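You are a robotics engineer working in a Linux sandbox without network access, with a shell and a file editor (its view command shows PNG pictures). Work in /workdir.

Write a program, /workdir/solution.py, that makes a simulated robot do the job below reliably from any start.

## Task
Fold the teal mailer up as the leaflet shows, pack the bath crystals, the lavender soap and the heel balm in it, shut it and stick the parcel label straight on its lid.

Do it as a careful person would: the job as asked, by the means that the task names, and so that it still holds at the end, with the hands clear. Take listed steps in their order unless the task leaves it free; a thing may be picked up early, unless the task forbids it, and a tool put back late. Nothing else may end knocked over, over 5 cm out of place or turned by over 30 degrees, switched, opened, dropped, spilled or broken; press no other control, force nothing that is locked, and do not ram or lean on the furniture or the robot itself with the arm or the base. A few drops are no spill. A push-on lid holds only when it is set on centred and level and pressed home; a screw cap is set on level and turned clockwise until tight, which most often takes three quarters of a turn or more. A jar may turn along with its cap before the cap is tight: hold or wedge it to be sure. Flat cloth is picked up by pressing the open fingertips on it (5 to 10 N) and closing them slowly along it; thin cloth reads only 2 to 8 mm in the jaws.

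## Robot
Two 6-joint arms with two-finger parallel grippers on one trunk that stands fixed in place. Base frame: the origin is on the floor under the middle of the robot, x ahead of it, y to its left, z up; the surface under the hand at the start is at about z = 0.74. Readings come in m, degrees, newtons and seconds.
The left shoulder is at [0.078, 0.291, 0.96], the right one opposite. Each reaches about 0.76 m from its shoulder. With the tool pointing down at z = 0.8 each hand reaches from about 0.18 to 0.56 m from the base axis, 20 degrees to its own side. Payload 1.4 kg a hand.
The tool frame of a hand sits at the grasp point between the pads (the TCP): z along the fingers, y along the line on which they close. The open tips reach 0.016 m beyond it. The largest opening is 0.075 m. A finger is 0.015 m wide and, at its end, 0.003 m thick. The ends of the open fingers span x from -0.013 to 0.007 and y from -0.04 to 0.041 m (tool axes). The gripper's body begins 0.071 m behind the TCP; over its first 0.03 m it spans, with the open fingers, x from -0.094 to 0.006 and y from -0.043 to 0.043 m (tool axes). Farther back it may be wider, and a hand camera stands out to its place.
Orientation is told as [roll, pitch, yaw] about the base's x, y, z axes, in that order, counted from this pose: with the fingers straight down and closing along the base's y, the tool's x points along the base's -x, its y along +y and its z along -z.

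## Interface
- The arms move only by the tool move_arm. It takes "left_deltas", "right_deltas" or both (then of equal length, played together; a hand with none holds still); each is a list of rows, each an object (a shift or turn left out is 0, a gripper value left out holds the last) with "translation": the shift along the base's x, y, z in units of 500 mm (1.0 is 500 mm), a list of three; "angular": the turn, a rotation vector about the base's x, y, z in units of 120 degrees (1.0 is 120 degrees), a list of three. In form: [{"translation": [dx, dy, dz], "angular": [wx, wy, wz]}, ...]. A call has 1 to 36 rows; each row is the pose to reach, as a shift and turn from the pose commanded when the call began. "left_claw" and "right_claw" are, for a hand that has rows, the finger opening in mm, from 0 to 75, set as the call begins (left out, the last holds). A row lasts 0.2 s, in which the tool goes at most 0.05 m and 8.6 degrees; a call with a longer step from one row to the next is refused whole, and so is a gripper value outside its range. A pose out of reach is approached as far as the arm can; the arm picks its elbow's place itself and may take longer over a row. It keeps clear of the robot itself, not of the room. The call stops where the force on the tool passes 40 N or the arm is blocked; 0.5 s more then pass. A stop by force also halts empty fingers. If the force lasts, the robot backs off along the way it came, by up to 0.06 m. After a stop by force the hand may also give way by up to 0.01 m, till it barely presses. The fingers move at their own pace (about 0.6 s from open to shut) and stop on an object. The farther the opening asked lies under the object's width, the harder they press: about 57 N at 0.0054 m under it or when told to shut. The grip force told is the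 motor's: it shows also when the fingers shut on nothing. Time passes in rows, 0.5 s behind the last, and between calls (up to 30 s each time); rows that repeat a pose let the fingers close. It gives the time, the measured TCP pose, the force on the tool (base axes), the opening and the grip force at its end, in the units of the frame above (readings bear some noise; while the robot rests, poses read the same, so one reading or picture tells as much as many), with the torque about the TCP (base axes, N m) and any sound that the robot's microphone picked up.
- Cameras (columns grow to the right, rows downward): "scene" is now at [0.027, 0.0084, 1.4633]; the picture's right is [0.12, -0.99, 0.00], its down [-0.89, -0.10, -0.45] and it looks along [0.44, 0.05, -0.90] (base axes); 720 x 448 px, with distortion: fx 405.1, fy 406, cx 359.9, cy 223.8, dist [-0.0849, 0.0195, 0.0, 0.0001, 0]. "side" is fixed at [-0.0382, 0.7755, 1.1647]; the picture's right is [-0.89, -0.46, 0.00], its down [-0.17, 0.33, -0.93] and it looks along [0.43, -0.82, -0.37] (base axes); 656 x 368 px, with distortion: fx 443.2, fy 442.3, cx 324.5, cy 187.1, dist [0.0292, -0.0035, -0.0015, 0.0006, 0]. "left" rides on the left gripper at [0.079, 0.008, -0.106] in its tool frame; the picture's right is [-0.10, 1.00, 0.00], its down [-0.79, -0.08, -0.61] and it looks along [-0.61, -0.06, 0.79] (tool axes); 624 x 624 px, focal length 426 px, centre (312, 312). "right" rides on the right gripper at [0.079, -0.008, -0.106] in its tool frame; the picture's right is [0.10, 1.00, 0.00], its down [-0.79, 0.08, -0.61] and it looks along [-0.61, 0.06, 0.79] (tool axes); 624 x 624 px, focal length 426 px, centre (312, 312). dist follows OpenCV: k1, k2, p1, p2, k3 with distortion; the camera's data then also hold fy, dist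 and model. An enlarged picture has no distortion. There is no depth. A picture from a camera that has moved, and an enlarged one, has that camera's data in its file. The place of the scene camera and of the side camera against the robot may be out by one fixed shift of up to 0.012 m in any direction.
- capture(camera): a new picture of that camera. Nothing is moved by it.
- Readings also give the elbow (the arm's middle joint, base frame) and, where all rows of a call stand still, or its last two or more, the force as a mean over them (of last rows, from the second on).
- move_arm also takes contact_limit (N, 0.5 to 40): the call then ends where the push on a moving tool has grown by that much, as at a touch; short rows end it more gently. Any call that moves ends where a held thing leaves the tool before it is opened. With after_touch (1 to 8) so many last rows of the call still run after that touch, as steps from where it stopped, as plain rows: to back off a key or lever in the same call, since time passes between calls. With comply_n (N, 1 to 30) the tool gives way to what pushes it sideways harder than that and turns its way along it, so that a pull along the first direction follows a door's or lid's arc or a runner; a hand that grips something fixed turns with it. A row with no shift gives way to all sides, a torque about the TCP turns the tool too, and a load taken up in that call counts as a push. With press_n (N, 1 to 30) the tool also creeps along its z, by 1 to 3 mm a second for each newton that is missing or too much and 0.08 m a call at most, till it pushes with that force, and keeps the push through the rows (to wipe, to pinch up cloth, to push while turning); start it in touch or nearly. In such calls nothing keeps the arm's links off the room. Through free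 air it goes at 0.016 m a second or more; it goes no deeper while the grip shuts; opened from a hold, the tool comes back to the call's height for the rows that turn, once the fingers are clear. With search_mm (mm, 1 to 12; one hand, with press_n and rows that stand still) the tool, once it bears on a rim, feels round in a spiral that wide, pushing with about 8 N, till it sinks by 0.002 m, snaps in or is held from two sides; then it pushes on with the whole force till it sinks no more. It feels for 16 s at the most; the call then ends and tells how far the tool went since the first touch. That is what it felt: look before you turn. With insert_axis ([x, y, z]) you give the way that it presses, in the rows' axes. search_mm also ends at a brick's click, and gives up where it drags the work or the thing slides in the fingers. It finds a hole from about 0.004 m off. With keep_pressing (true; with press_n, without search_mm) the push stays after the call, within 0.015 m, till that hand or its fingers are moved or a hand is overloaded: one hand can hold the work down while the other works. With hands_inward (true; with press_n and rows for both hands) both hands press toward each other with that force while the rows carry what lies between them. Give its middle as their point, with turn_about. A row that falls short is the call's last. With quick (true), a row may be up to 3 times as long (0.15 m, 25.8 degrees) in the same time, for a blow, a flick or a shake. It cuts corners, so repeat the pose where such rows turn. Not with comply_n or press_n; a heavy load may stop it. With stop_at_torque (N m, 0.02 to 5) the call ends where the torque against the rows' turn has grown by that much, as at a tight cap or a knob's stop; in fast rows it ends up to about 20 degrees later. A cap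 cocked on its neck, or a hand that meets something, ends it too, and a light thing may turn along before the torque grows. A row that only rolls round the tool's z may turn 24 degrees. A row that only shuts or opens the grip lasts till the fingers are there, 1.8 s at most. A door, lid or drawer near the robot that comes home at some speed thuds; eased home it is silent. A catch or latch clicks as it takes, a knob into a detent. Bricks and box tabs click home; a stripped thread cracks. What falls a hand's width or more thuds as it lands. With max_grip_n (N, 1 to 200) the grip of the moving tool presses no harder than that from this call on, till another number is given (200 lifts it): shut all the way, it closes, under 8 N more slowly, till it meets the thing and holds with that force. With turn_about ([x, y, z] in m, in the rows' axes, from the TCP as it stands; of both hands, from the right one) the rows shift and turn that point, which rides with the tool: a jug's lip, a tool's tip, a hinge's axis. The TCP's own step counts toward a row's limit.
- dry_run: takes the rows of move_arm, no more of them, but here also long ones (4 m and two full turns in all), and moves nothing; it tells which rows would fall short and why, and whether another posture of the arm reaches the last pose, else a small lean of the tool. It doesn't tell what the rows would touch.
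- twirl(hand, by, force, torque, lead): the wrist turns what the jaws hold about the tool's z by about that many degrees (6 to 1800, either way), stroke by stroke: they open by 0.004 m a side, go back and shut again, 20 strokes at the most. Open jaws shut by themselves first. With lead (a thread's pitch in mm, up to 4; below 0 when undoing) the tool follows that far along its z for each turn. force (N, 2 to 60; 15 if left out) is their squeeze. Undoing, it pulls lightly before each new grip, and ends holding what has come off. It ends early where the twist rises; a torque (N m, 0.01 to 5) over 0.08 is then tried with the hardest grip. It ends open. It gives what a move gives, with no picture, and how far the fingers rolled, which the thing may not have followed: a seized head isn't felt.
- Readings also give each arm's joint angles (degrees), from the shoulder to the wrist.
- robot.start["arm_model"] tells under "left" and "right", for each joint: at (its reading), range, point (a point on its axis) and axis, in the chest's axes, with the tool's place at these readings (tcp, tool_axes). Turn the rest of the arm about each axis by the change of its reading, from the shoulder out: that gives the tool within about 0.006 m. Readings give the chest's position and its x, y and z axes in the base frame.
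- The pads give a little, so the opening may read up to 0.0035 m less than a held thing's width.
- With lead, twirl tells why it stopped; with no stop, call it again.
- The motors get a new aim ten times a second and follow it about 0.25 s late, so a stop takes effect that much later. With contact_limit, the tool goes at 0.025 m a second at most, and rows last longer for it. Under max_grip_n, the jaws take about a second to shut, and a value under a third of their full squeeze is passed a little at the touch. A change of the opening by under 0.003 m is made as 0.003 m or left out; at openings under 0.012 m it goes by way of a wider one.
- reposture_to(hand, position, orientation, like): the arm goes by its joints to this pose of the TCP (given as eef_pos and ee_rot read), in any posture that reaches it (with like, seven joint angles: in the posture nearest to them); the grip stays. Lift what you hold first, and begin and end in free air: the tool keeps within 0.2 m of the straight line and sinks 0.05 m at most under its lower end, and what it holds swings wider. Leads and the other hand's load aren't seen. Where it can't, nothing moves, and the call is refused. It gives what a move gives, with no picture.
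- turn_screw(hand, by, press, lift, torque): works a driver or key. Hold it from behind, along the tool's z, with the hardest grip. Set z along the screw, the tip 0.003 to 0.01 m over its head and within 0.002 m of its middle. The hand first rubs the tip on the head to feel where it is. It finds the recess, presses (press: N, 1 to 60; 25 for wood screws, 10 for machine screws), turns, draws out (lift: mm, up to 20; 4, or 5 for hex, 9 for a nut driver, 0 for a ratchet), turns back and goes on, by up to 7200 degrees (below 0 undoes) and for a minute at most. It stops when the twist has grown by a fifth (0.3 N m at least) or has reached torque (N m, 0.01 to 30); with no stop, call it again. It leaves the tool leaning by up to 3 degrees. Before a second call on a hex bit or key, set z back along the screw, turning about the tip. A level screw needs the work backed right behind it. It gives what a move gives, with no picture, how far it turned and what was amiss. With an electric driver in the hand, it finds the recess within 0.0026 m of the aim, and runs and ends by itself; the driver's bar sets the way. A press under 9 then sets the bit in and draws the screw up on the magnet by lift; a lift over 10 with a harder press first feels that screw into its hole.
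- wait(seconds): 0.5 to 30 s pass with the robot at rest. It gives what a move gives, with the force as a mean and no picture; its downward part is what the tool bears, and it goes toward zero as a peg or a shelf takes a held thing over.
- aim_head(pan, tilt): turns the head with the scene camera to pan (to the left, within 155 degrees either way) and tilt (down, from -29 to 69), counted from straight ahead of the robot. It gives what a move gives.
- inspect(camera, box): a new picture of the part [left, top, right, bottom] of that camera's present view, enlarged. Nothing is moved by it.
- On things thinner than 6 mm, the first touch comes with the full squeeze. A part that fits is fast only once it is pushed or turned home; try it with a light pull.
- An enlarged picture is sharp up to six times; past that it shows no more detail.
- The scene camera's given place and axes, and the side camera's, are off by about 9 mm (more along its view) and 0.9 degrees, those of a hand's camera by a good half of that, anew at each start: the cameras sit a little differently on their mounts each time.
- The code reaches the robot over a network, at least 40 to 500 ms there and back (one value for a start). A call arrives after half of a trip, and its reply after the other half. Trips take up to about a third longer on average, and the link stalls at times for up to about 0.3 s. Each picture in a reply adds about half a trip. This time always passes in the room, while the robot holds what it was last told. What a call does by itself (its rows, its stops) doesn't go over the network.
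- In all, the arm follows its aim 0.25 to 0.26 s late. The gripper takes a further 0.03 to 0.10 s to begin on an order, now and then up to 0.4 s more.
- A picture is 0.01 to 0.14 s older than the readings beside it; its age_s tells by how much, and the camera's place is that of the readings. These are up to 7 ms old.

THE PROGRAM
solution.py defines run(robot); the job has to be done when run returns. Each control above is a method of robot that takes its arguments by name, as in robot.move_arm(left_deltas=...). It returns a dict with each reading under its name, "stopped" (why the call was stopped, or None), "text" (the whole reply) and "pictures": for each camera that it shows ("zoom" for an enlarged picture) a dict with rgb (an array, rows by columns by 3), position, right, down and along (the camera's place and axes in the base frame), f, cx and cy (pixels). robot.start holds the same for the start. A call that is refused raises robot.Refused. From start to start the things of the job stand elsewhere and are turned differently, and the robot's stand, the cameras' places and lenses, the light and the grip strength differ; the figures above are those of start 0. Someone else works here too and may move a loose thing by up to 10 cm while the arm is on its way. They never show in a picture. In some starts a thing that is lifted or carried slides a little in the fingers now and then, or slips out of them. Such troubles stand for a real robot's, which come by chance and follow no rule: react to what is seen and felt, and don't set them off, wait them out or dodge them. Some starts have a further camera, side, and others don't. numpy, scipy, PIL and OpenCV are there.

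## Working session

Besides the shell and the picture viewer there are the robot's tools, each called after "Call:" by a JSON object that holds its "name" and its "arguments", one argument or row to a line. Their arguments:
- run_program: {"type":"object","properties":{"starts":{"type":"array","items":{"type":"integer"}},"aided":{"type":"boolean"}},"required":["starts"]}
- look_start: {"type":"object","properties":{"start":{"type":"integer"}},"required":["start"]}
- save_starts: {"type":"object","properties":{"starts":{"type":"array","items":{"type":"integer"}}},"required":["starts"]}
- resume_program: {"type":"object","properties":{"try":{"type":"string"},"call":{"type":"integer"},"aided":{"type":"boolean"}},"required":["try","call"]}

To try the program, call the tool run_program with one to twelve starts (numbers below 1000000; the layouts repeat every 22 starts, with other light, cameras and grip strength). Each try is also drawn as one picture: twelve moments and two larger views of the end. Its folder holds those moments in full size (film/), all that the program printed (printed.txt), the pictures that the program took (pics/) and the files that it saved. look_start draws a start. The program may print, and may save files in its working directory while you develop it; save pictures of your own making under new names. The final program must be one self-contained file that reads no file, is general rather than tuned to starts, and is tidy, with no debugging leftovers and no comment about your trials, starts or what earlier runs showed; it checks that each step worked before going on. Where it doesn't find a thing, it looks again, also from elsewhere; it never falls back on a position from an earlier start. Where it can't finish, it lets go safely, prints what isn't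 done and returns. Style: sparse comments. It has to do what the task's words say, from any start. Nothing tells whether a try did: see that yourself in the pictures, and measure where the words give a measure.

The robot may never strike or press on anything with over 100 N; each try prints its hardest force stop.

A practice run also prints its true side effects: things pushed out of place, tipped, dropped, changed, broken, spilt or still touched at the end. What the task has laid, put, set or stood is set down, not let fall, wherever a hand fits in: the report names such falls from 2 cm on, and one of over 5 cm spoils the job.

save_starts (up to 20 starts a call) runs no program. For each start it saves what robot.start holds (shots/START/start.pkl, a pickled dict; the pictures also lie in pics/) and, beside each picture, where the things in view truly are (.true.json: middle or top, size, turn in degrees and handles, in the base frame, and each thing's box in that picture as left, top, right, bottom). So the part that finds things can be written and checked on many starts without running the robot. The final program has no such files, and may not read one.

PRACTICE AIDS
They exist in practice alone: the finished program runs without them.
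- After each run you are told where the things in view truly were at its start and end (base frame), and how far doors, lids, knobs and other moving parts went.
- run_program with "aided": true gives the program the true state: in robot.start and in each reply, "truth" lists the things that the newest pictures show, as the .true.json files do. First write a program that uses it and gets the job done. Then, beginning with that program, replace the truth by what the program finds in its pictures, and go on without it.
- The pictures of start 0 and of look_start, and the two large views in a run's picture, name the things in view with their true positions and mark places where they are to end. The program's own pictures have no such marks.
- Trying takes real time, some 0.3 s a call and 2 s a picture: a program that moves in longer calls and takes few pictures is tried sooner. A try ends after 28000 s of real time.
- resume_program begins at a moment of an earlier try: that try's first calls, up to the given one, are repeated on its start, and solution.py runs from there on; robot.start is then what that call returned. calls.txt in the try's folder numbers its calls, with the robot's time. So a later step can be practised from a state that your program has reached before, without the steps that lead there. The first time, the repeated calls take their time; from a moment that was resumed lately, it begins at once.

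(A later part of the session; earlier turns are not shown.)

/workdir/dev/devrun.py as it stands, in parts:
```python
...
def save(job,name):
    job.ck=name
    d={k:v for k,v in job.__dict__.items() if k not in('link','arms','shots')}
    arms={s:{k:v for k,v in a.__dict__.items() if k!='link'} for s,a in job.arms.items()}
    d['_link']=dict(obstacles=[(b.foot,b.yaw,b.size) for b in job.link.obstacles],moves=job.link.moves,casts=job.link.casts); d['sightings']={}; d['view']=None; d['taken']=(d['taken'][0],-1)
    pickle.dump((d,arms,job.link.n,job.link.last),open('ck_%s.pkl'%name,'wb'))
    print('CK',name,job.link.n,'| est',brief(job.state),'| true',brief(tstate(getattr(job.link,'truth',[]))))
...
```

View /workdir/runs/110_start230/film.png

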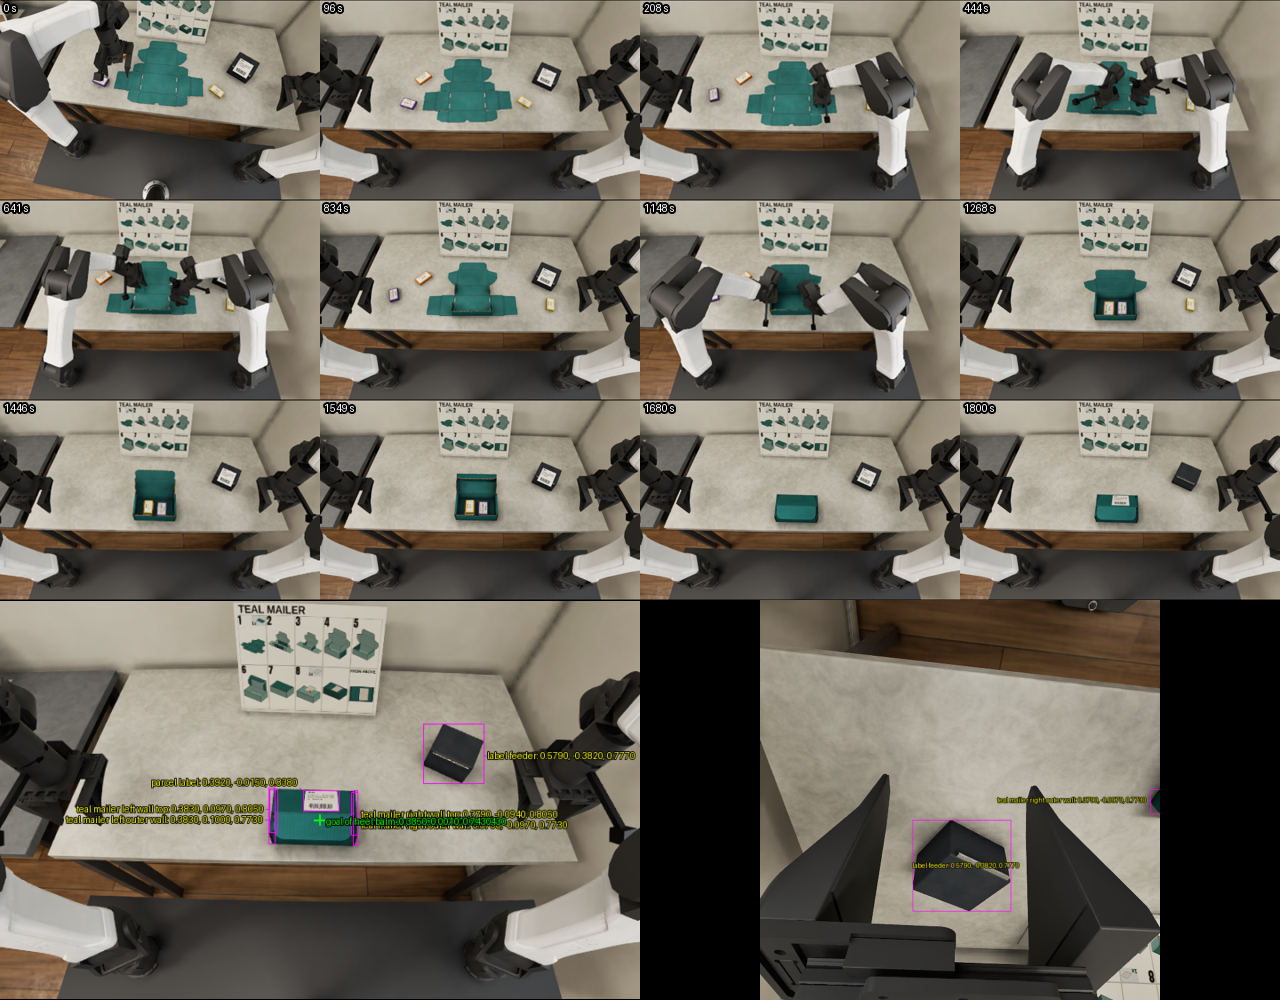

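```bash
cd /workdir; ls runs/110_start230/pics | grep png | tail -24 | tr '\n' ' '; echo; sed -n '785,892p' runs/110_start230/calls.txt | cut -c1-60 | awk '{printf "%s | ", $0} END {print ""}' | cut -c1-3500; cat src/80_label*
```

```text
693_scene.png 694_zoom.png 725_scene.png 726_zoom.png 759_scene.png 760_zoom.png 792_scene.png 793_zoom.png 810_scene.png 825_scene.png 852_scene.png 856_left.png 860_scene.png 861_zoom.png 876_scene.png 877_zoom.png 906_scene.png 907_zoom.png 921_scene.png 922_zoom.png 923_zoom.png 937_scene.png 938_zoom.png 939_zoom.png 
785 1614.0 s move_arm | 786 1615.4 s move_arm | 787 1616.7 s move_arm | 788 1617.6 s move_arm | 789 1618.5 s move_arm | 790 1619.9 s move_arm | 791 1620.7 s move_arm | 792 1622.1 s move_arm | 793 1623.7 s move_arm | 794 1624.5 s move_arm | 795 1625.4 s move_arm | 796 1626.3 s move_arm | 797 1627.2 s move_arm | 798 1628.0 s move_arm | 799 1628.9 s move_arm | 800 1630.2 s move_arm | 801 1631.6 s move_arm | 802 1632.7 s move_arm | 803 1635.0 s move_arm | 804 1639.2 s move_arm | 805 1639.4 s capture | 806 1645.4 s move_arm | 807 1646.5 s move_arm | 808 1647.6 s wait | 809 1647.8 s capture | 810 1650.7 s move_arm | 811 1652.0 s move_arm | 812 1656.1 s move_arm | 813 1656.2 s capture | 814 1656.8 s inspect | 815 1661.6 s move_arm | 816 1662.9 s move_arm | 817 1663.8 s move_arm | 818 1664.7 s move_arm | 819 1666.1 s move_arm | 820 1667.2 s move_arm | 821 1668.1 s move_arm | 822 1669.0 s move_arm | 823 1670.5 s move_arm | 824 1671.5 s move_arm | 825 1672.8 s move_arm | 826 1673.7 s move_arm | 827 1676.2 s move_arm | 828 1680.1 s move_arm | 829 1680.2 s capture | 830 1681.4 s inspect | 831 1685.8 s move_arm | 832 1686.7 s move_arm | 833 1687.8 s move_arm | 834 1688.7 s move_arm | 835 1689.5 s move_arm | 836 1691.2 s move_arm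 | 837 1692.1 s move_arm | 838 1694.4 s move_arm | 839 1701.5 s move_arm | 840 1704.6 s move_arm | 841 1705.7 s move_arm | 842 1710.8 s move_arm | 843 1715.5 s move_arm | 844 1716.9 s move_arm | 845 1719.0 s move_arm | 846 1720.3 s move_arm | 847 1725.0 s move_arm | 848 1726.0 s move_arm | 849 1727.4 s move_arm | 850 1728.7 s move_arm | 851 1730.6 s move_arm | 852 1733.3 s move_arm | 853 1736.0 s move_arm | 854 1737.2 s move_arm | 855 1739.8 s move_arm | 856 1743.8 s move_arm | 857 1744.8 s move_arm | 858 1750.1 s move_arm | 859 1750.3 s capture | 860 1750.9 s inspect | 861 1755.7 s move_arm | 862 1757.0 s move_arm | 863 1757.9 s move_arm | 864 1759.3 s move_arm | 865 1760.4 s move_arm | 866 1761.3 s move_arm | 867 1762.2 s move_arm | 868 1763.7 s move_arm | 869 1764.7 s move_arm | 870 1766.0 s move_arm | 871 1766.9 s move_arm | 872 1769.4 s move_arm | 873 1773.3 s move_arm | 874 1773.5 s capture | 875 1774.5 s inspect | 876 1775.3 s inspect | 877 1780.0 s move_arm | 878 1781.3 s move_arm | 879 1782.2 s move_arm | 880 1783.7 s move_arm | 881 1784.8 s move_arm | 882 1785.6 s move_arm | 883 1786.5 s move_arm | 884 1788.0 s move_arm | 885 1789.0 s move_arm | 886 1790.3 s move_arm | 887 1791.2 s move_arm | 888 1793.7 s move_arm | 889 1797.8 s move_arm | 890 1798.0 s capture | 891 1799.1 s inspect | 892 1799.8 s inspect | 


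LABEL_V = -.017


def pinch_axes(yaw, pitch, skew=0):
    """The jaws close on a sheet that runs away at this yaw and pitch; the camera is on the right."""
    sheet = yawed(yaw) @ turn(vec(0, radians(pitch), 0)) @ yawed(skew)
    return tool_axes(sheet[:, 0], -sheet[:, 1])


class Labeller(Packer):
    """Peels the label off the feeder and sticks it on the shut lid."""

    def peel(self, label):
        """Take the label by its overhang and lift it off; tells how the hand is turned against it."""
        arm = self.arms[-1]

        def path(stance):
            R = pinch_axes(label.yaw, *stance)
            return [(label.at(u - .04, 0, z), R, stance[1]) for u, z in
                    ((-.04, .05), (-.035, .01), (0, 0), (.002, .02), (.008, .04), (.016, .06), (.02, .09), (-.02, .12))]

        obstacles, self.link.obstacles = self.link.obstacles, []
        stops = arm.choose(path, [(pitch, skew) for skew in (0, -10, 10, -20, 20, -28) for pitch in (28, 34, 22)])
        poses, self.link.obstacles = [stop[:2] for stop in stops], obstacles
        self.hover(arm, *poses[0], .026)
        arm.line(poses[1], tolerance=.002)
        arm.line(poses[2], step=.008, tolerance=.0015)
        arm.stay(8, opening=0, max_grip_n=15)
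        arm.push(*poses[3:], step=.005)
        return stops[0][2]

    def lay(self, skew):
        """Lay the hanging label down from its far end, pin it with the other hand and draw the fingers out."""
        right, left = self.arms[-1], self.arms[1]
        R, upright = pinch_axes(self.state['yaw'], 24, skew), self.axes(-90, 0, -25)

        def at(u, z):
            return self.at(u - .0025, LABEL_V + .003, LID_TOP + z)

        right.swing(at(-.024, .12), R)
        right.line((at(-.024, .075), R), tolerance=.002)
        right.push((at(-.024, .046), R), *[(at(.052 - .089 * cos(a), .089 * sin(a)), R) for a in radians([26, 20, 12, 6, 2.5])], step=.004)
        self.hover(left, at(.018, .012), upright, .05)
        left.push((at(.018, 0), upright, -UP * 10))
        left.stay(3)
        left.push((at(.018, .01), upright), (at(.005, .01), upright), (at(.005, 0), upright, -UP * 14))
        left.stay(2)
        p = at(-.037, .004) + R[:, 1] * np.sign(R[2, 1]) * .008
        right.push((p, R), opening=.016, step=.003)
        right.stay(3)
        right.push((p + self.way(-.016, 0), R), (p + self.way(-.035, 0, .003), R), step=.003)
        right.line((p + self.way(-.035, 0, .05), R), (p + self.way(-.02, -.15, .08), R), tolerance=.03)
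        self.clear()

    def rub(self):
        """Press the label down all over."""
        arm, R = self.arms[1], self.axes(-90, 0, -20)
        for count, (u, v) in enumerate((u, v) for u in (0, -.018, .018) for v in (0, -.026, .026)):
            p = self.at(u, LABEL_V + v, LID_TOP)
            if not count:
                self.hover(arm, p + UP * .01, R, .045)
            arm.push((p + UP * .008, R), (p, R), (p, R, -UP * 9), (p, R, -UP * 9), (p, R), (p + UP * .008, R))

    def label_on_lid(self):
        """Where the label lies on the lid (u, v, yaw), or None."""
        self.observe()
        label = fit_label(self.closer(self.at(0, 0, LID_TOP), .24), Block(self.at(0, LABEL_V, LID_TOP), self.state['yaw'], LABEL))
        if label:
            u, v, _ = (label.foot - self.at(0, 0)) @ yawed(self.state['yaw'])
            self.note('label', u, v, label.yaw - self.state['yaw'])
            return u, v, label.yaw - self.state['yaw']

    def stick(self, place):
        def work():
            self.shift_box(*place)
            self.lay(self.peel(self.see_label()))

        self.until('the label is not on the lid', self.label_on_lid, work)
        self.rub()
        u, _, yaw = self.label_on_lid() or (1, 0, 0)
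        if abs(u) > .012 or abs(yaw) > 5:
            raise Trouble('the label does not lie straight on the lid')
```

```bash
cd /workdir; python - <<'E'
from PIL import Image
import glob
def last(d,suf): return sorted(glob.glob(f'runs/{d}/pics/*_{suf}.png'))[-1]
ims=[Image.open('runs/110_start230/pics/856_left.png'),Image.open('runs/110_start230/pics/861_zoom.png'),Image.open(last('110_start229','left')),Image.open('runs/110_start230/pics/939_zoom.png')]
W=Image.new('RGB',(1248,1000))
for i,m in enumerate(ims):
    m=m.copy(); m.thumbnail((624,500)); W.paste(m,(624*(i%2),500*(i//2)))
W.save('/tmp/a.png')
E
cat src/50_cell*
```

```text
SURVEY = [(-.07, .06, .18, 0, 0, 0), (-.03, .10, .12, -70, 0, 0), (-.07, .02, .12, 45, 0, 0), (-.06, .06, .11, 0, 25, 0),
          (.0, .08, .11, 0, -15, 0), (-.04, .0, .11, -20, 0, -35), (.06, .12, .11, -120, 0, 0), (-.02, .12, .11, -70, 30, 0)]
HEAD_POSES = [(0, 60), (25, 55), (-25, 55), (0, 45)]
PARKING = vec(.27, .42, .95)
DWELL = 22


class Cell:
    """Both arms, the head camera and what is known of the mailer."""

    def __init__(self, robot):
        self.link = Link(robot)
        self.arms = {1: Arm(self.link, 'left'), -1: Arm(self.link, 'right')}
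        self.head_error, self.view, self.taken = np.zeros(6), None, (None, 0)
        self.state = {'x': .42, 'y': 0, 'yaw': 0}

    def way(self, u, v, z=0):
        return yawed(self.state['yaw']) @ vec(u, v, z)

    def at(self, u, v, z=0):
        """A point of the mailer's frame; z counts from the table."""
        return vec(self.state['x'], self.state['y'], TABLE) + self.way(u, v, z)

    def axes(self, yaw=0, forward=0, left=0):
        return yawed(self.state['yaw']) @ grip_axes(yaw, forward, left)

    def spot(self, name, u, v, z=0, **angles):
        """Where a point of the flat blank lies now."""
        R, t = placed({**self.state, **angles})[name]
        return R @ vec(u, v, z) + t

    def above(self, arm, p, R, height):
        """The nearest point to this height over p that the hand can reach."""
        inward = unit((arm.points[0] - p) * LEVEL)
        tops = [vec(p[0], p[1], max(p[2], TABLE + height - less)) + inward * k
                for less in (0, .02, .04) for k in (0, .015, .03, .05, .07, -.03, -.06)]
        return next((top for top in tops if arm.reaches((top, R))), tops[-7])

    def rise(self, arm, height=.13, opening=None):
        p, R = arm.pose(arm.goal)
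        if arm.load.any():
            arm.push((p, R))
        if p[2] < TABLE + height and not self.parked(arm):
            arm.line((self.above(arm, p, R, height), R), opening=opening, tolerance=.02)

    def hover(self, arm, p, R, opening=None, height=.13):
        """Come down on a pose from above, or as steeply as the arm's reach allows."""
        self.rise(arm, height)
        arm.swing(self.above(arm, p, R, height), R, opening)
        arm.line((p, R))

    def nip(self, arm, thickness, grip):
        """Shut the jaws, and make sure that they hold something of this thickness."""
        for _ in range(6):
            before = arm.width()
            arm.stay(2, opening=0, max_grip_n=grip)
            if abs(arm.width() - before) < .0006:
                break
        if not max(thickness - .005, .001) < arm.width() < thickness + .004:
            raise Trouble(f'the {arm.name} hand has no proper hold')

    def let_go(self, arm, opening, away):
        p, R = arm.pose(arm.goal)
        arm.push((p, R))
        arm.stay(2, opening=opening)
        arm.line((p + away, R), tolerance=.02)

    def parked(self, arm):
        return norm(arm.pose(arm.goal)[0] - PARKING * (1, arm.side, 1)) < .03

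    def park(self, arm):
        if not self.parked(arm):
            arm.swing(PARKING * (1, arm.side, 1), grip_axes(), opening=.075, tolerance=.05)

    def sidestep(self, arm):
        """Leave the box round the front of its upright lid."""
        p, R = arm.pose(arm.goal)
        u, v, z = (p - self.at(0, 0)) @ yawed(self.state['yaw'])
        if self.state.get('back', 0) > 30 and v * arm.side < .19:
            arm.line((self.above(arm, self.at(min(u, -.02), .2 * arm.side, z), R, 0), R), tolerance=.03)

    def clear(self, *arms):
        for arm in arms or self.arms.values():
            self.rise(arm)
            with contextlib.suppress(OutOfReach):
                self.sidestep(arm)
            self.park(arm)

    def withdraw(self):
        """Loosen both grips and lift the hands off whatever they touch."""
        for attempt in (0, 1, 2):
            try:
                for arm in self.arms.values():
                    for lift in (.01, .03):
                        p, R = arm.pose(arm.goal)
                        if p[2] < TABLE + .2 and arm.reaches((p - R[:, 2] * lift, R), spare=3):
                            arm.push((p - R[:, 2] * lift, R), opening=max(arm.width(), .012) + .006, max_grip_n=60)
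                return self.clear()
            except Trouble:
                if attempt == 2:
                    raise

    def until(self, complaint, done, work, tries=3):
        """Repeat a piece of work until it is seen to be done."""
        while not done():
            if not tries:
                raise Trouble(complaint)
            tries -= 1
            try:
                work()
            except Trouble as trouble:
                self.note('TROUBLE', trouble)
                self.withdraw()

    def overview(self, head=HEAD_POSES[0]):
        if (head, self.link.moves) == self.taken:
            return self.view
        if head != self.taken[0]:
            self.link.call('aim_head', pan=head[0], tilt=head[1])
            self.link.call('wait', seconds=.5)
        self.view = moved_camera(self.link.picture('scene'), self.head_error)
        self.taken = head, self.link.moves
        return self.view

    def closer(self, centre, width):
        """An enlarged head picture of the surroundings of a point."""
        uv = project(self.view, Block(centre, 0, vec(width, width, .02)).corners())
        box = np.r_[uv.min(0).clip(0), np.minimum(uv.max(0), self.view['rgb'].shape[1::-1])]
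        return moved_camera(self.link.picture('scene', box=[int(edge) for edge in box]), self.head_error)

    def fitted(self, state, pic, loose=()):
        """The share of the outline that fits, and the state with place and loose creases laid on the picture."""
        keys = ['x', 'y', 'yaw', *loose]
        x, _, share = fit_outline(lambda x: [({**state, **dict(zip(keys, x))}, pic)], [state.get(key, 0) for key in keys],
                                  [.01, .01, 3] + [15] * len(loose), (16, 10, 6, 4, 3))
        return share, {**state, **dict(zip(keys, x))}

    def track(self, *loose):
        share, self.state = self.fitted(self.state, self.overview(), loose)
        self.note('track', self.state, share)
        return share

    def observe(self, *loose, rivals=({},)):
        """With the hands away: follow the mailer in the likeliest of some states, and seek it anew if it has gone."""
        def rated(state):
            share, state = self.fitted(state, self.view, loose)
            return overlap(self.view, state) + .3 * share, share, state

        def sought(state):
            return match_mailer(self.view, state, state['yaw'] + np.arange(-48, 49, 4))[1]

        self.clear()
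        for head, least in zip(HEAD_POSES + HEAD_POSES[:1], (.85, .85, .85, .85, .72)):
            self.overview(head)
            fits = [rated({**self.state, **rival}) for rival in rivals]
            if max(fit[0] for fit in fits) < 1.06:
                fits += [rated(sought(fit[2])) for fit in fits]
            rating, share, state = max(fits, key=lambda fit: fit[0])
            self.note('observe', state, share, rating)
            if rating > least:
                self.state = state
                return share
        raise Trouble('the mailer was not seen as it should be')

    def find_blank(self):
        self.clear()
        for head in HEAD_POSES:
            score, self.state = match_mailer(self.overview(head), self.state, range(-180, 180, 4))
            if score > .55:
                return
        raise Trouble('the flat mailer was not found')

    def survey(self, arm, shots):
        for x, y, z, yaw, forward, left in SURVEY:
            try:
                arm.swing(vec(min(self.state['x'], .42) + x, self.state['y'] + y * arm.side, TABLE + z),
                          grip_axes(yaw * arm.side, forward, left * arm.side))
            except OutOfReach:
                continue
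            self.link.call('wait', seconds=.5)
            raw, q = arm.shoot()
            pic, guess = with_pose(raw, *arm.eye(raw, q, arm.offset, arm.mount)), self.state
            if shots[-1][0] is not arm:
                guess = match_mailer(pic, guess, guess['yaw'] + np.arange(-16, 17, 2))[1]
            found = eye_over_blank(pic, guess, (40, 28, 20, 14, 10, 6, 4, 3))
            self.note('survey', arm.name, found[3])
            if found[3] > .35:
                shots.append((arm, raw, q, found))
                self.adjust(shots, 2)
        self.park(arm)

    def calibrate(self):
        """The flat blank is the target that shows the arms' joint offsets and the cameras' errors."""
        for _ in range(3):
            self.head_error, self.taken = np.zeros(6), (None, 0)
            for arm in self.arms.values():
                arm.offset, arm.mount = np.zeros((2, 6))
            self.find_blank()
            shots = [(None, self.view, None, eye_over_blank(self.view, self.state, (10, 6, 4, 3, 3)))]
            for arm in self.arms.values():
                self.survey(arm, shots)
            while all(sum(shot[0] is arm for shot in shots) >= 4 for arm in self.arms.values()):
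                misfits, before = self.adjust(shots, 8)[1:], self.at(.1, 0)
                if misfits.max() > 1.8:
                    del shots[misfits.argmax() + 1]
                elif self.observe() > .7 and norm(self.at(.1, 0) - before) < .008:
                    return
                else:
                    break
        raise Trouble('the cameras did not agree on the place of the mailer')

    def adjust(self, shots, rounds):
        """Fit the blank's place and all errors to the pictures; tells how badly each picture agrees."""
        sigma = np.r_[1, 1, 60, ([.04] * 6 + [.004] * 3 + [.008] * 3) * 2, [.012] * 3 + [.015] * 3]
        slots = {self.arms[1]: 3, self.arms[-1]: 15}

        def misses(z):
            x = z * sigma
            origin, frame, parts = vec(x[0], x[1], TABLE), yawed(x[2]), [z[3:]]
            for arm, pic, q, (p, R, weight, _) in shots:
                if arm:
                    eye, axes = arm.eye(pic, q, *x[slots[arm]:slots[arm] + 12].reshape(2, 6))
                else:
                    eye, axes = camera_pose(moved_camera(pic, x[27:]))
                parts.append(weight @ np.r_[frame.T @ (eye - origin) - p, rotvec(frame.T @ axes @ R.T)])
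            return np.concatenate(parts)

        start = [self.state[key] for key in ('x', 'y', 'yaw')] + [v for arm in slots for v in (*arm.offset, *arm.mount)]
        fit = optimize.least_squares(misses, np.r_[start, self.head_error] / sigma, max_nfev=rounds + 1)
        x = fit.x * sigma
        self.state, self.head_error = dict(zip(('x', 'y', 'yaw'), x)), x[27:]
        for arm, k in slots.items():
            arm.offset, arm.mount = x[k:k + 12].reshape(2, 6)
        self.note('adjust', np.sqrt(np.mean(fit.fun ** 2)))
        return norm(fit.fun[-6 * len(shots):].reshape(-1, 6), axis=1) / np.sqrt(6)

    def note(self, *words):
        pass
```

View /tmp/a.png

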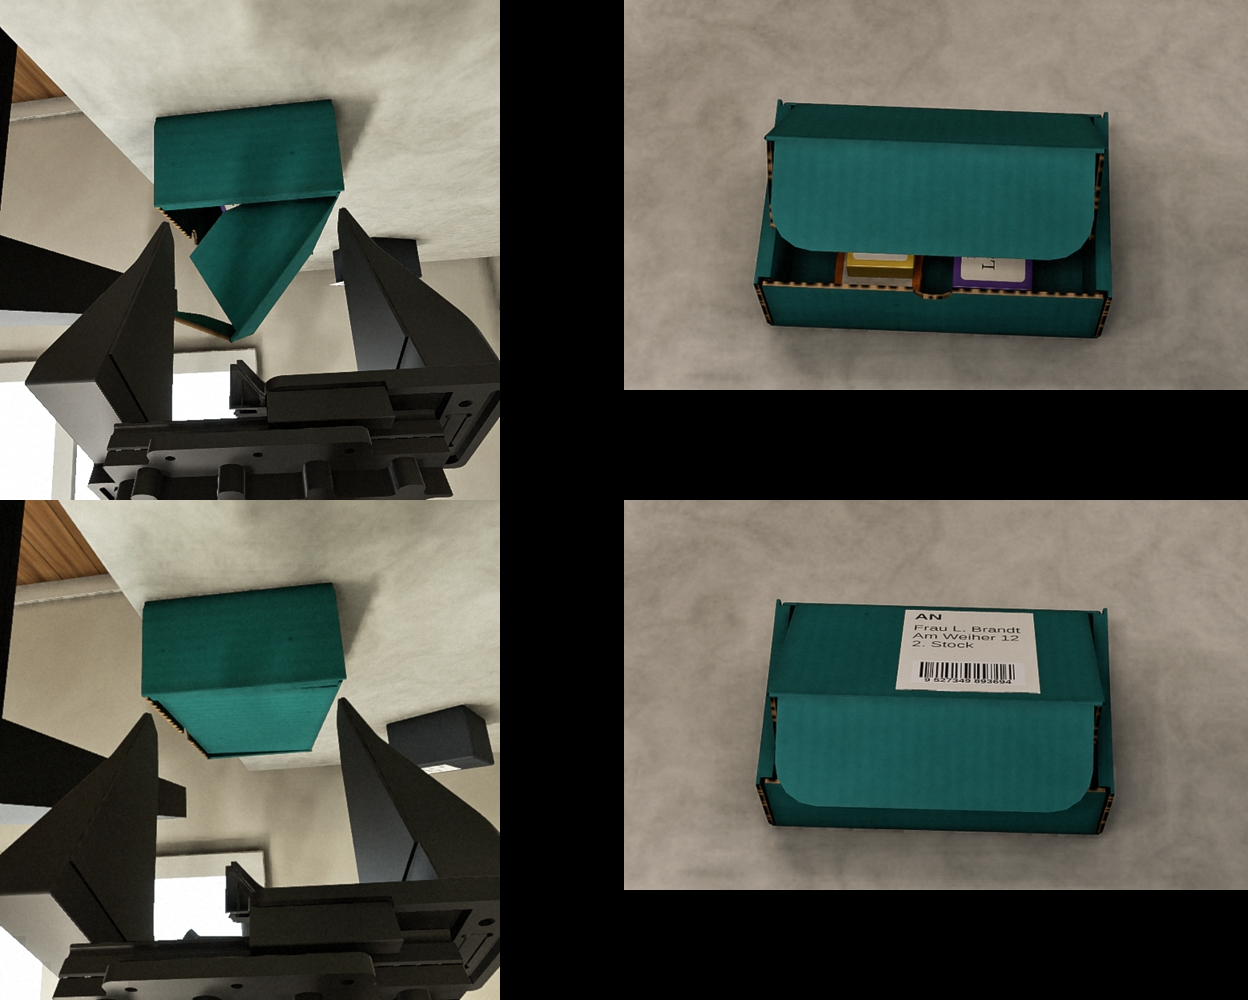

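View /workdir/runs/110_start231/film.png

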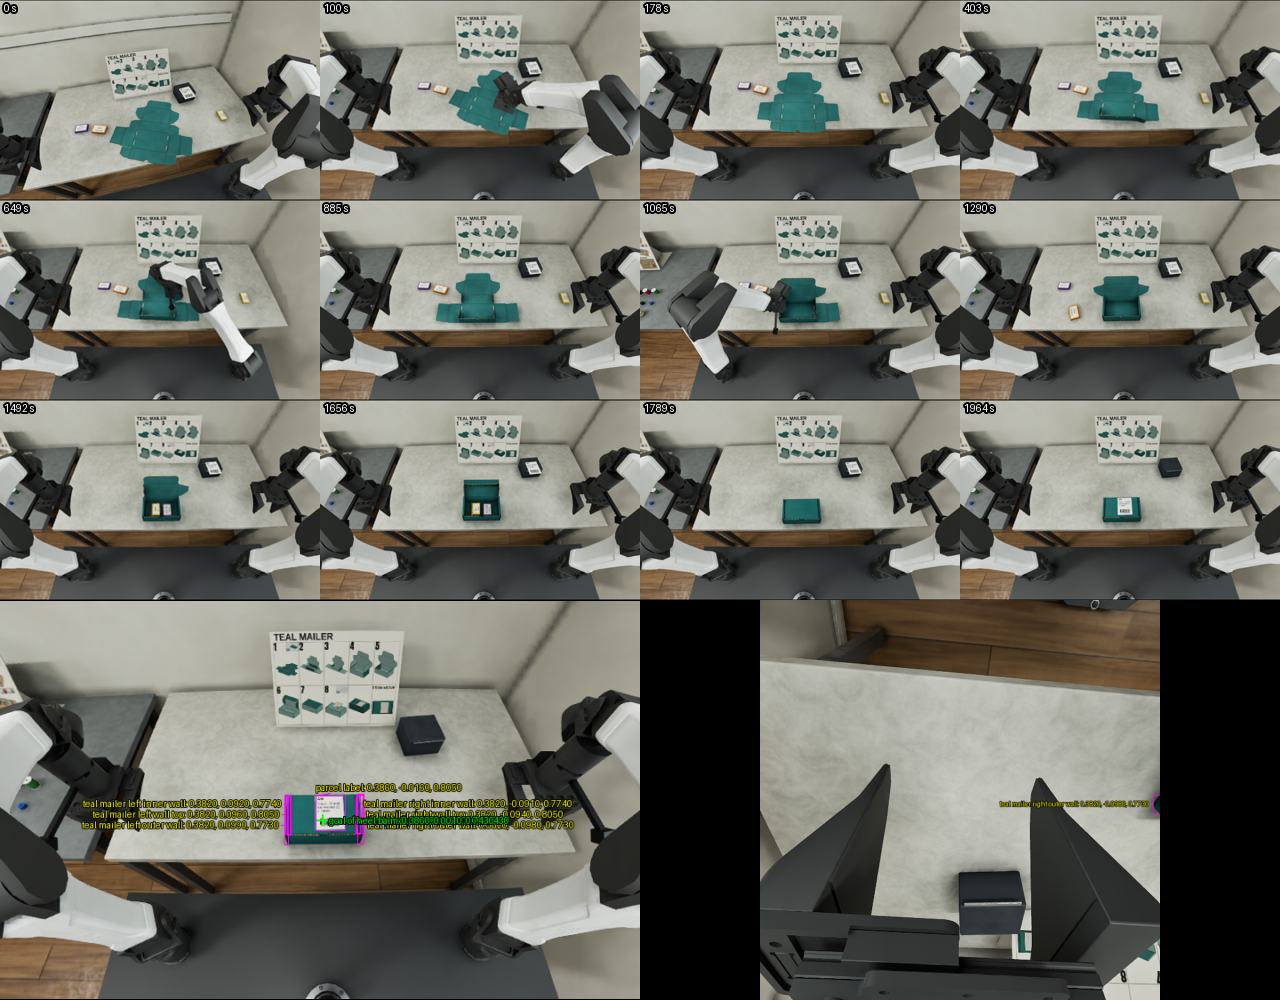

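View /workdir/runs/110_start234/film.png

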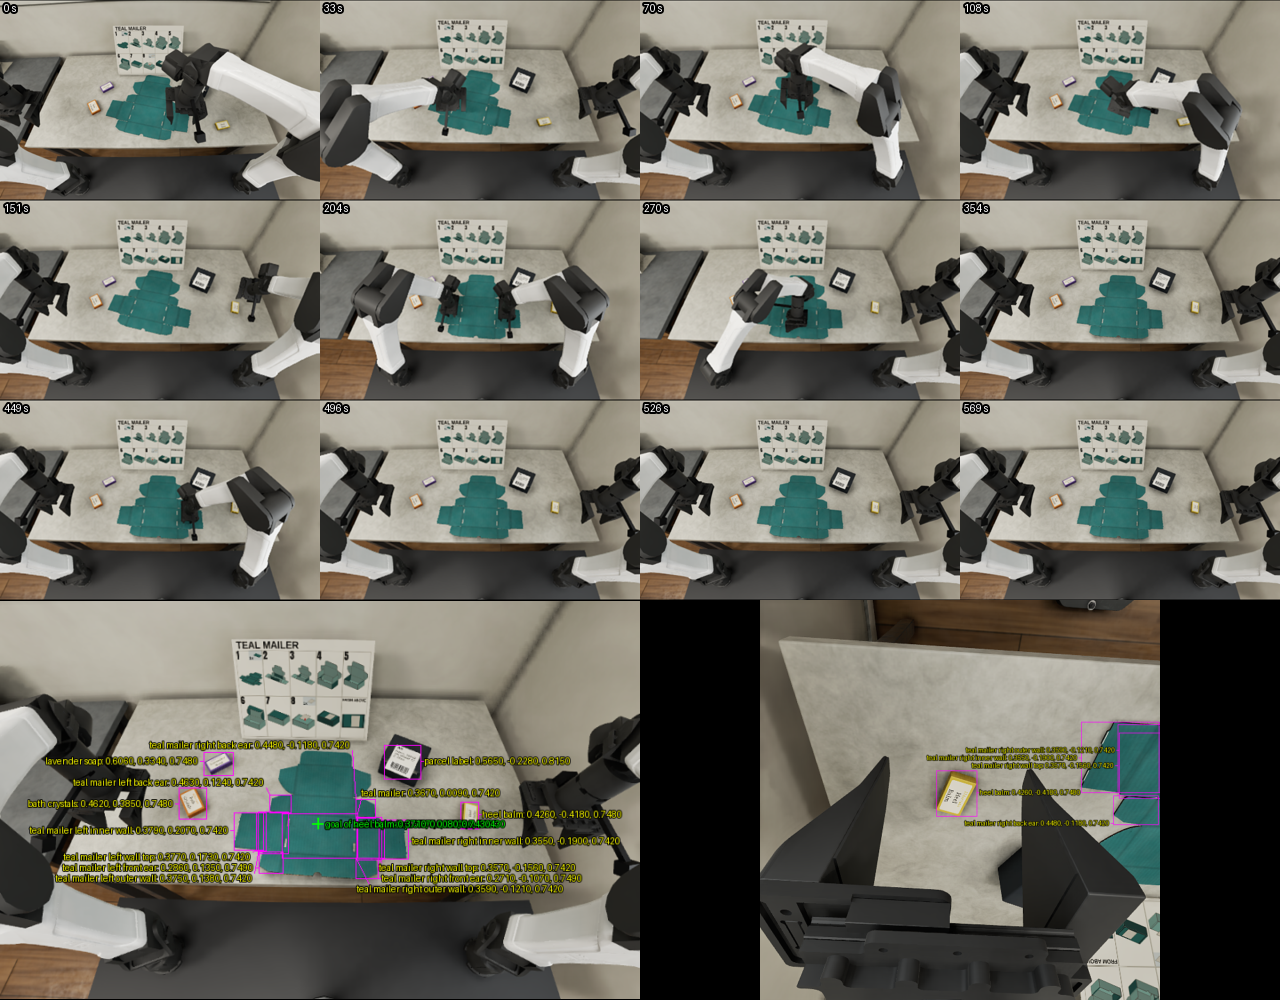

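```bash
cd /workdir; awk '{printf "%s:%s:%s ", $1,int($2),substr($4,1,4)}' runs/110_start234/calls.txt | cut -d' ' -f85- | cut -c1-2600; echo; sed -n 80,140p dev/devrun.py; ls dev; sed -n 1,95p src/75_pack*
```

```text
85:170:move 86:172:move 87:173:move 88:175:move 89:176:move 90:178:move 91:179:move 92:180:move 93:182:move 94:184:move 95:187:move 96:189:move 97:192:move 98:193:capt 99:196:move 100:198:move 101:202:move 102:204:move 103:205:move 104:207:move 105:208:move 106:209:move 107:210:move 108:212:move 109:214:move 110:217:move 111:219:move 112:222:move 113:223:capt 114:227:move 115:228:move 116:232:move 117:234:move 118:236:move 119:237:move 120:238:move 121:239:move 122:241:move 123:243:move 124:246:move 125:248:move 126:252:move 127:252:capt 128:258:move 129:259:move 130:264:move 131:269:move 132:274:move 133:279:move 134:284:move 135:289:move 136:293:move 137:299:move 138:304:move 139:306:move 140:310:move 141:310:capt 142:316:move 143:318:move 144:320:move 145:323:move 146:325:move 147:325:capt 148:331:move 149:332:move 150:334:move 151:336:move 152:339:move 153:341:move 154:343:move 155:347:move 156:349:move 157:353:move 158:354:capt 159:358:move 160:360:move 161:363:move 162:365:move 163:367:move 164:368:move 165:369:move 166:371:move 167:372:move 168:375:move 169:377:move 170:380:move 171:383:move 172:383:capt 173:388:move 174:390:move 175:392:move 176:396:move 177:398:move 178:398:capt 179:403:move 180:405:move 181:406:move 182:407:move 183:411:move 184:412:move 185:414:move 186:419:move 187:420:move 188:424:move 189:425:capt 190:429:move 191:431:move 192:434:move 193:436:move 194:438:move 195:439:move 196:440:move 197:441:move 198:443:move 199:445:move 200:448:move 201:450:move 202:454:move 203:454:capt 204:459:move 205:461:move 206:463:move 207:467:move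 208:469:move 209:469:capt 210:474:move 211:476:move 212:477:move 213:478:move 214:481:move 215:483:move 216:485:move 217:489:move 218:491:move 219:495:move 220:496:capt 221:500:move 222:502:move 223:506:move 224:507:move 225:509:move 226:511:move 227:512:move 228:513:move 229:515:move 230:517:move 231:520:move 232:522:move 233:525:move 234:525:capt 235:530:move 236:532:move 237:534:move 238:538:move 239:540:move 240:540:capt 241:545:move 242:547:move 243:548:move 244:550:move 245:554:move 246:556:move 247:557:move 248:562:move 249:563:move 250:567:move 251:568:capt 

        if 'left_joint angles' not in robot.start: job.link.last=last
        for s,v in arms.items():
            a=job.arms[s]=Arm.__new__(Arm); a.lever=np.zeros(3); a.__dict__.update(v); a.link=job.link; job.link.arms.append(a)
    job.__dict__.setdefault('carried',None); job.link.job=job; job.verbose=False; job.link.truth=robot.start.get('truth',[])
    return job
def zoom(job,cam='side',P=(0,0,.03),half=110):
    n=int(os.getcwd().split('start')[1].split('_')[0])
    pic=pickle.load(open('/workdir/shots/%d/start.pkl'%(n%22),'rb'))['pictures'][cam] if cam!='scene' else job.scene_pose
    u=project(pic,job.at(*P)); H,W=pic['rgb'].shape[:2]
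    job.link.call('inspect',camera=cam,box=[max(0,int(u[0]-half)),max(0,int(u[1]-half*.6)),min(W,int(u[0]+half)),min(H,int(u[1]+half*.6))])

def things(job):
    for t in job.link.truth:
        if t['name'] in CARTONS or t['name']=='parcel label':
            print('   T',t['name'],np.round((np.array(t['centre'])-job.at(0,0))@yawed(job.state['yaw'])*1e3),round(t['yaw']-job.state['yaw']),t['tilt'])
def whole(robot,stop=None,verbose=(),job=None):
    job=job or begin(robot,Labeller); t0=time.time()
    def prep(): job.places=job.plan_places(); job.make_room()
    steps=[('cal',job.calibrate),('room',prep),('fold',lambda:job.fold(*job.places[:2])),('pack',lambda:job.pack(job.places[2])),
           ('close',lambda:job.close(job.places[2])),('stick',lambda:job.stick(job.places[2]))]
    names=[s[0] for s in steps]; done=getattr(job,'stage',-1)
    try:
        for i,(name,f) in enumerate(steps):
            if i<=done: continue
            job.verbose=name in verbose
            f(); job.stage=i; save(job,name)
            if name in('pack','stick'): things(job)
            if name==stop: break
        print('DONE',job.link.n,'t=%.0f'%job.link.last['time_s'],'real %.0f'%(time.time()-t0))
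    except (Trouble,robot.Refused) as e:
        print('FAILED',job.link.n,repr(e),brief(tstate(job.link.truth))); print(''.join(traceback.format_tb(e.__traceback__)[-4:])[-900:]); things(job)

def wrap(cls,name,only,ck=None,verbose=True):
    f=getattr(cls,name)
    def g(self,*a,**k):
        global ONLY
        if ck: save(self,ck+('%d'%self.link.n if os.path.exists('ck_%s.pkl'%ck) else ''))
        self.verbose=verbose; ONLY=only
        try: return f(self,*a,**k)
        finally: self.verbose=False; ONLY=None
    setattr(cls,name,g)

def logged(robot,job=None,**k):
    so=sys.stdout; sys.stdout=open('log.txt','w',buffering=1)
    try: whole(robot,job=job,**k)
    except Exception: print('FAILED crash'); traceback.print_exc(file=sys.stdout)
    sys.stdout=so
    print(''.join(l[:150]+'\n' for l in open('log.txt').read().split('\n') if 'DONE' in l or 'FAILED' in l))
75_pack_floor_version.txt
cal.pkl
calres0.pkl
calres19.pkl
clear.py
d1.py
d2.py
d3.py
d4.py
d5.py
d5b.py
dbg.py
devrun.py
dropper.py
e.py
e2.py
final.py
final_099.py
final_105.py
final_110.py
full.py
ik.py
kin.py
lay.py
lib0.py
load.py
mont.py
off.py
offs.py
p.py
plan.out
plan.py
recal.py
recal2.py
seats.py
seq.py
src_098
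src_099
sub.py
t.py
t2.py
t3.py
vis.py


# Strips (u from, u to, half width) that the mailer and the hands take up: just over the table, and up to the feeder's top.
FLAT = [(-.122, .122, .149), (-.06, .06, .229), (.122, .222, .14), (.222, .292, .095)]
EARS_LOW, EARS_HIGH = FLAT + [(.06, .11, .185)], FLAT + [(-.03, .07, .27), (.04, .135, .25)]
ROLL_LOW, ROLL_HIGH = FLAT + [(-.14, .02, .315)], FLAT + [(-.15, .047, .365), (.04, .08, .25)]
BOX = [(-.07, .07, .12)]
# Where (v) a carton may go in the box so that the lid's wings find the floor free.
SLOTS = (.032, -.034, .016, -.017, 0)
SPAN = np.arange(-.089, .089, .001)
LEAN = 30


def gap(block, zones):
    """How far a block is from zones, each of them strips round a mailer at some x, y and yaw."""
    rim = block.rim() * LEVEL
    return min(Block(vec(x, y, 0) + yawed(yaw)[:, 0] * (a + b) / 2, yaw, vec(b - a, 2 * v, 0)).gaps(rim).min()
               for strips, (x, y, yaw) in zones for a, b, v in strips)


def sweep(start, end):
    return [(FLAT, place) for place in np.linspace(start, end, 6)]


class Packer(Shutter):
    """Makes room on the table and puts the cartons in the box."""

    def __init__(self, robot):
        super().__init__(robot)
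        self.zones, self.loose, self.sightings, self.carried = [], list(CARTONS), {}, None
        self.heap = np.full(len(SPAN), CARD)

    def see_label(self):
        self.clear()
        for head in HEAD_POSES:
            rough = spot_label(self.overview(head))
            label = rough and fit_label(self.closer(rough.foot, .16), rough)
            if label:
                self.link.obstacles = [Block(label.at(.034, 0, -FEEDER[2]), label.yaw, FEEDER),
                                       Block(label.at(0, 0, -FEEDER[2]), label.yaw, LABEL + UP * FEEDER[2])]
                return label
        raise Trouble('the label was not found')

    def see_carton(self, name):
        self.clear()
        if (name, self.link.moves) not in self.sightings:
            self.sightings[name, self.link.moves] = self.seek_carton(name)
        return self.sightings[name, self.link.moves]

    def seek_carton(self, name):
        for head in HEAD_POSES:
            rough = find_carton(self.overview(head), name, slack=.003)
            if rough:
                return find_carton(self.closer(rough.foot, .16), name) or rough
        for arm in self.arms.values():
            carton = find_carton(arm.look(), name, slack=.003)
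            if carton:
                return carton
        raise Trouble(f'the {name} was not found')

    def plan_places(self):
        """Places for the ears, the side walls and the packing: well on the table, in reach and clear of the feeder."""
        def best(start, rows, reach, strips, wish):
            def cost(place):
                tight = [max(.015 - gap(block, zones), 0) for block in self.link.obstacles for zones in ([(strips, place)], sweep(start, place)[2:])]
                return 15 * sum(tight) + norm((place - wish) * (2, 1, 0))

            return min((vec(x, y, 0) for x in rows for y in np.arange(0, min(.14, reach - x) + .001, .01)), key=cost)

        self.see_label()
        self.observe()
        edge, now = bare_table(self.view)[1], vec(self.state['x'], self.state['y'], self.state['yaw'])
        rows = np.arange(.34, max(.415, edge + .1), .01)
        ears = best(now, [x for x in rows if x > max(.365, edge + .085) and not .112 < x - edge < .135], .52, EARS_HIGH, (.393, .02, 0))
        walls = best(ears, rows[rows > edge + .065], .51, ROLL_HIGH, ears - (.01, 0, 0))
        box = vec(max(.39, edge + .07), 0, 0)
        self.zones = [(BOX, box), (EARS_LOW, ears), (ROLL_LOW, walls), *sweep(now, ears), *sweep(ears, walls)]
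        self.note('places', edge, ears, walls, box)
        return ears[:2], walls[:2], box[:2]

    def grip(self, arm, carton, yaw, lean, margin=.014):
        """The pose that holds a carton across its width, if the hand can get there with some margin."""
        p, R = carton.foot + yawed(yaw) @ vec(-.005, 0, carton.size[2] / 2), yawed(yaw) @ grip_axes(0, lean)
        ways = [UP * .025, UP * .05, *(yawed(angle)[:, 0] * margin for angle in range(0, 360, 90))]
        if arm.reaches(*[(p + way, R) for way in ways], (self.above(arm, p, R, .13), R), spare=5 + 200 * margin):
            return p, R

    def stance(self, arm, carton, leans):
        """A yaw and a lean with which the hand can take the carton, or None."""
        outward = carton.foot - arm.points[0]
        yaws = sorted((carton.yaw, carton.yaw + 180), key=lambda yaw: -yawed(yaw)[:, 0] @ outward)
        return next(((yaw, lean) for lean in leans for yaw in yaws if self.grip(arm, carton, yaw, lean)), None)

    def pick(self, arm, name, carton, yaw, lean):
        p, R = self.grip(arm, carton, yaw, lean)
```

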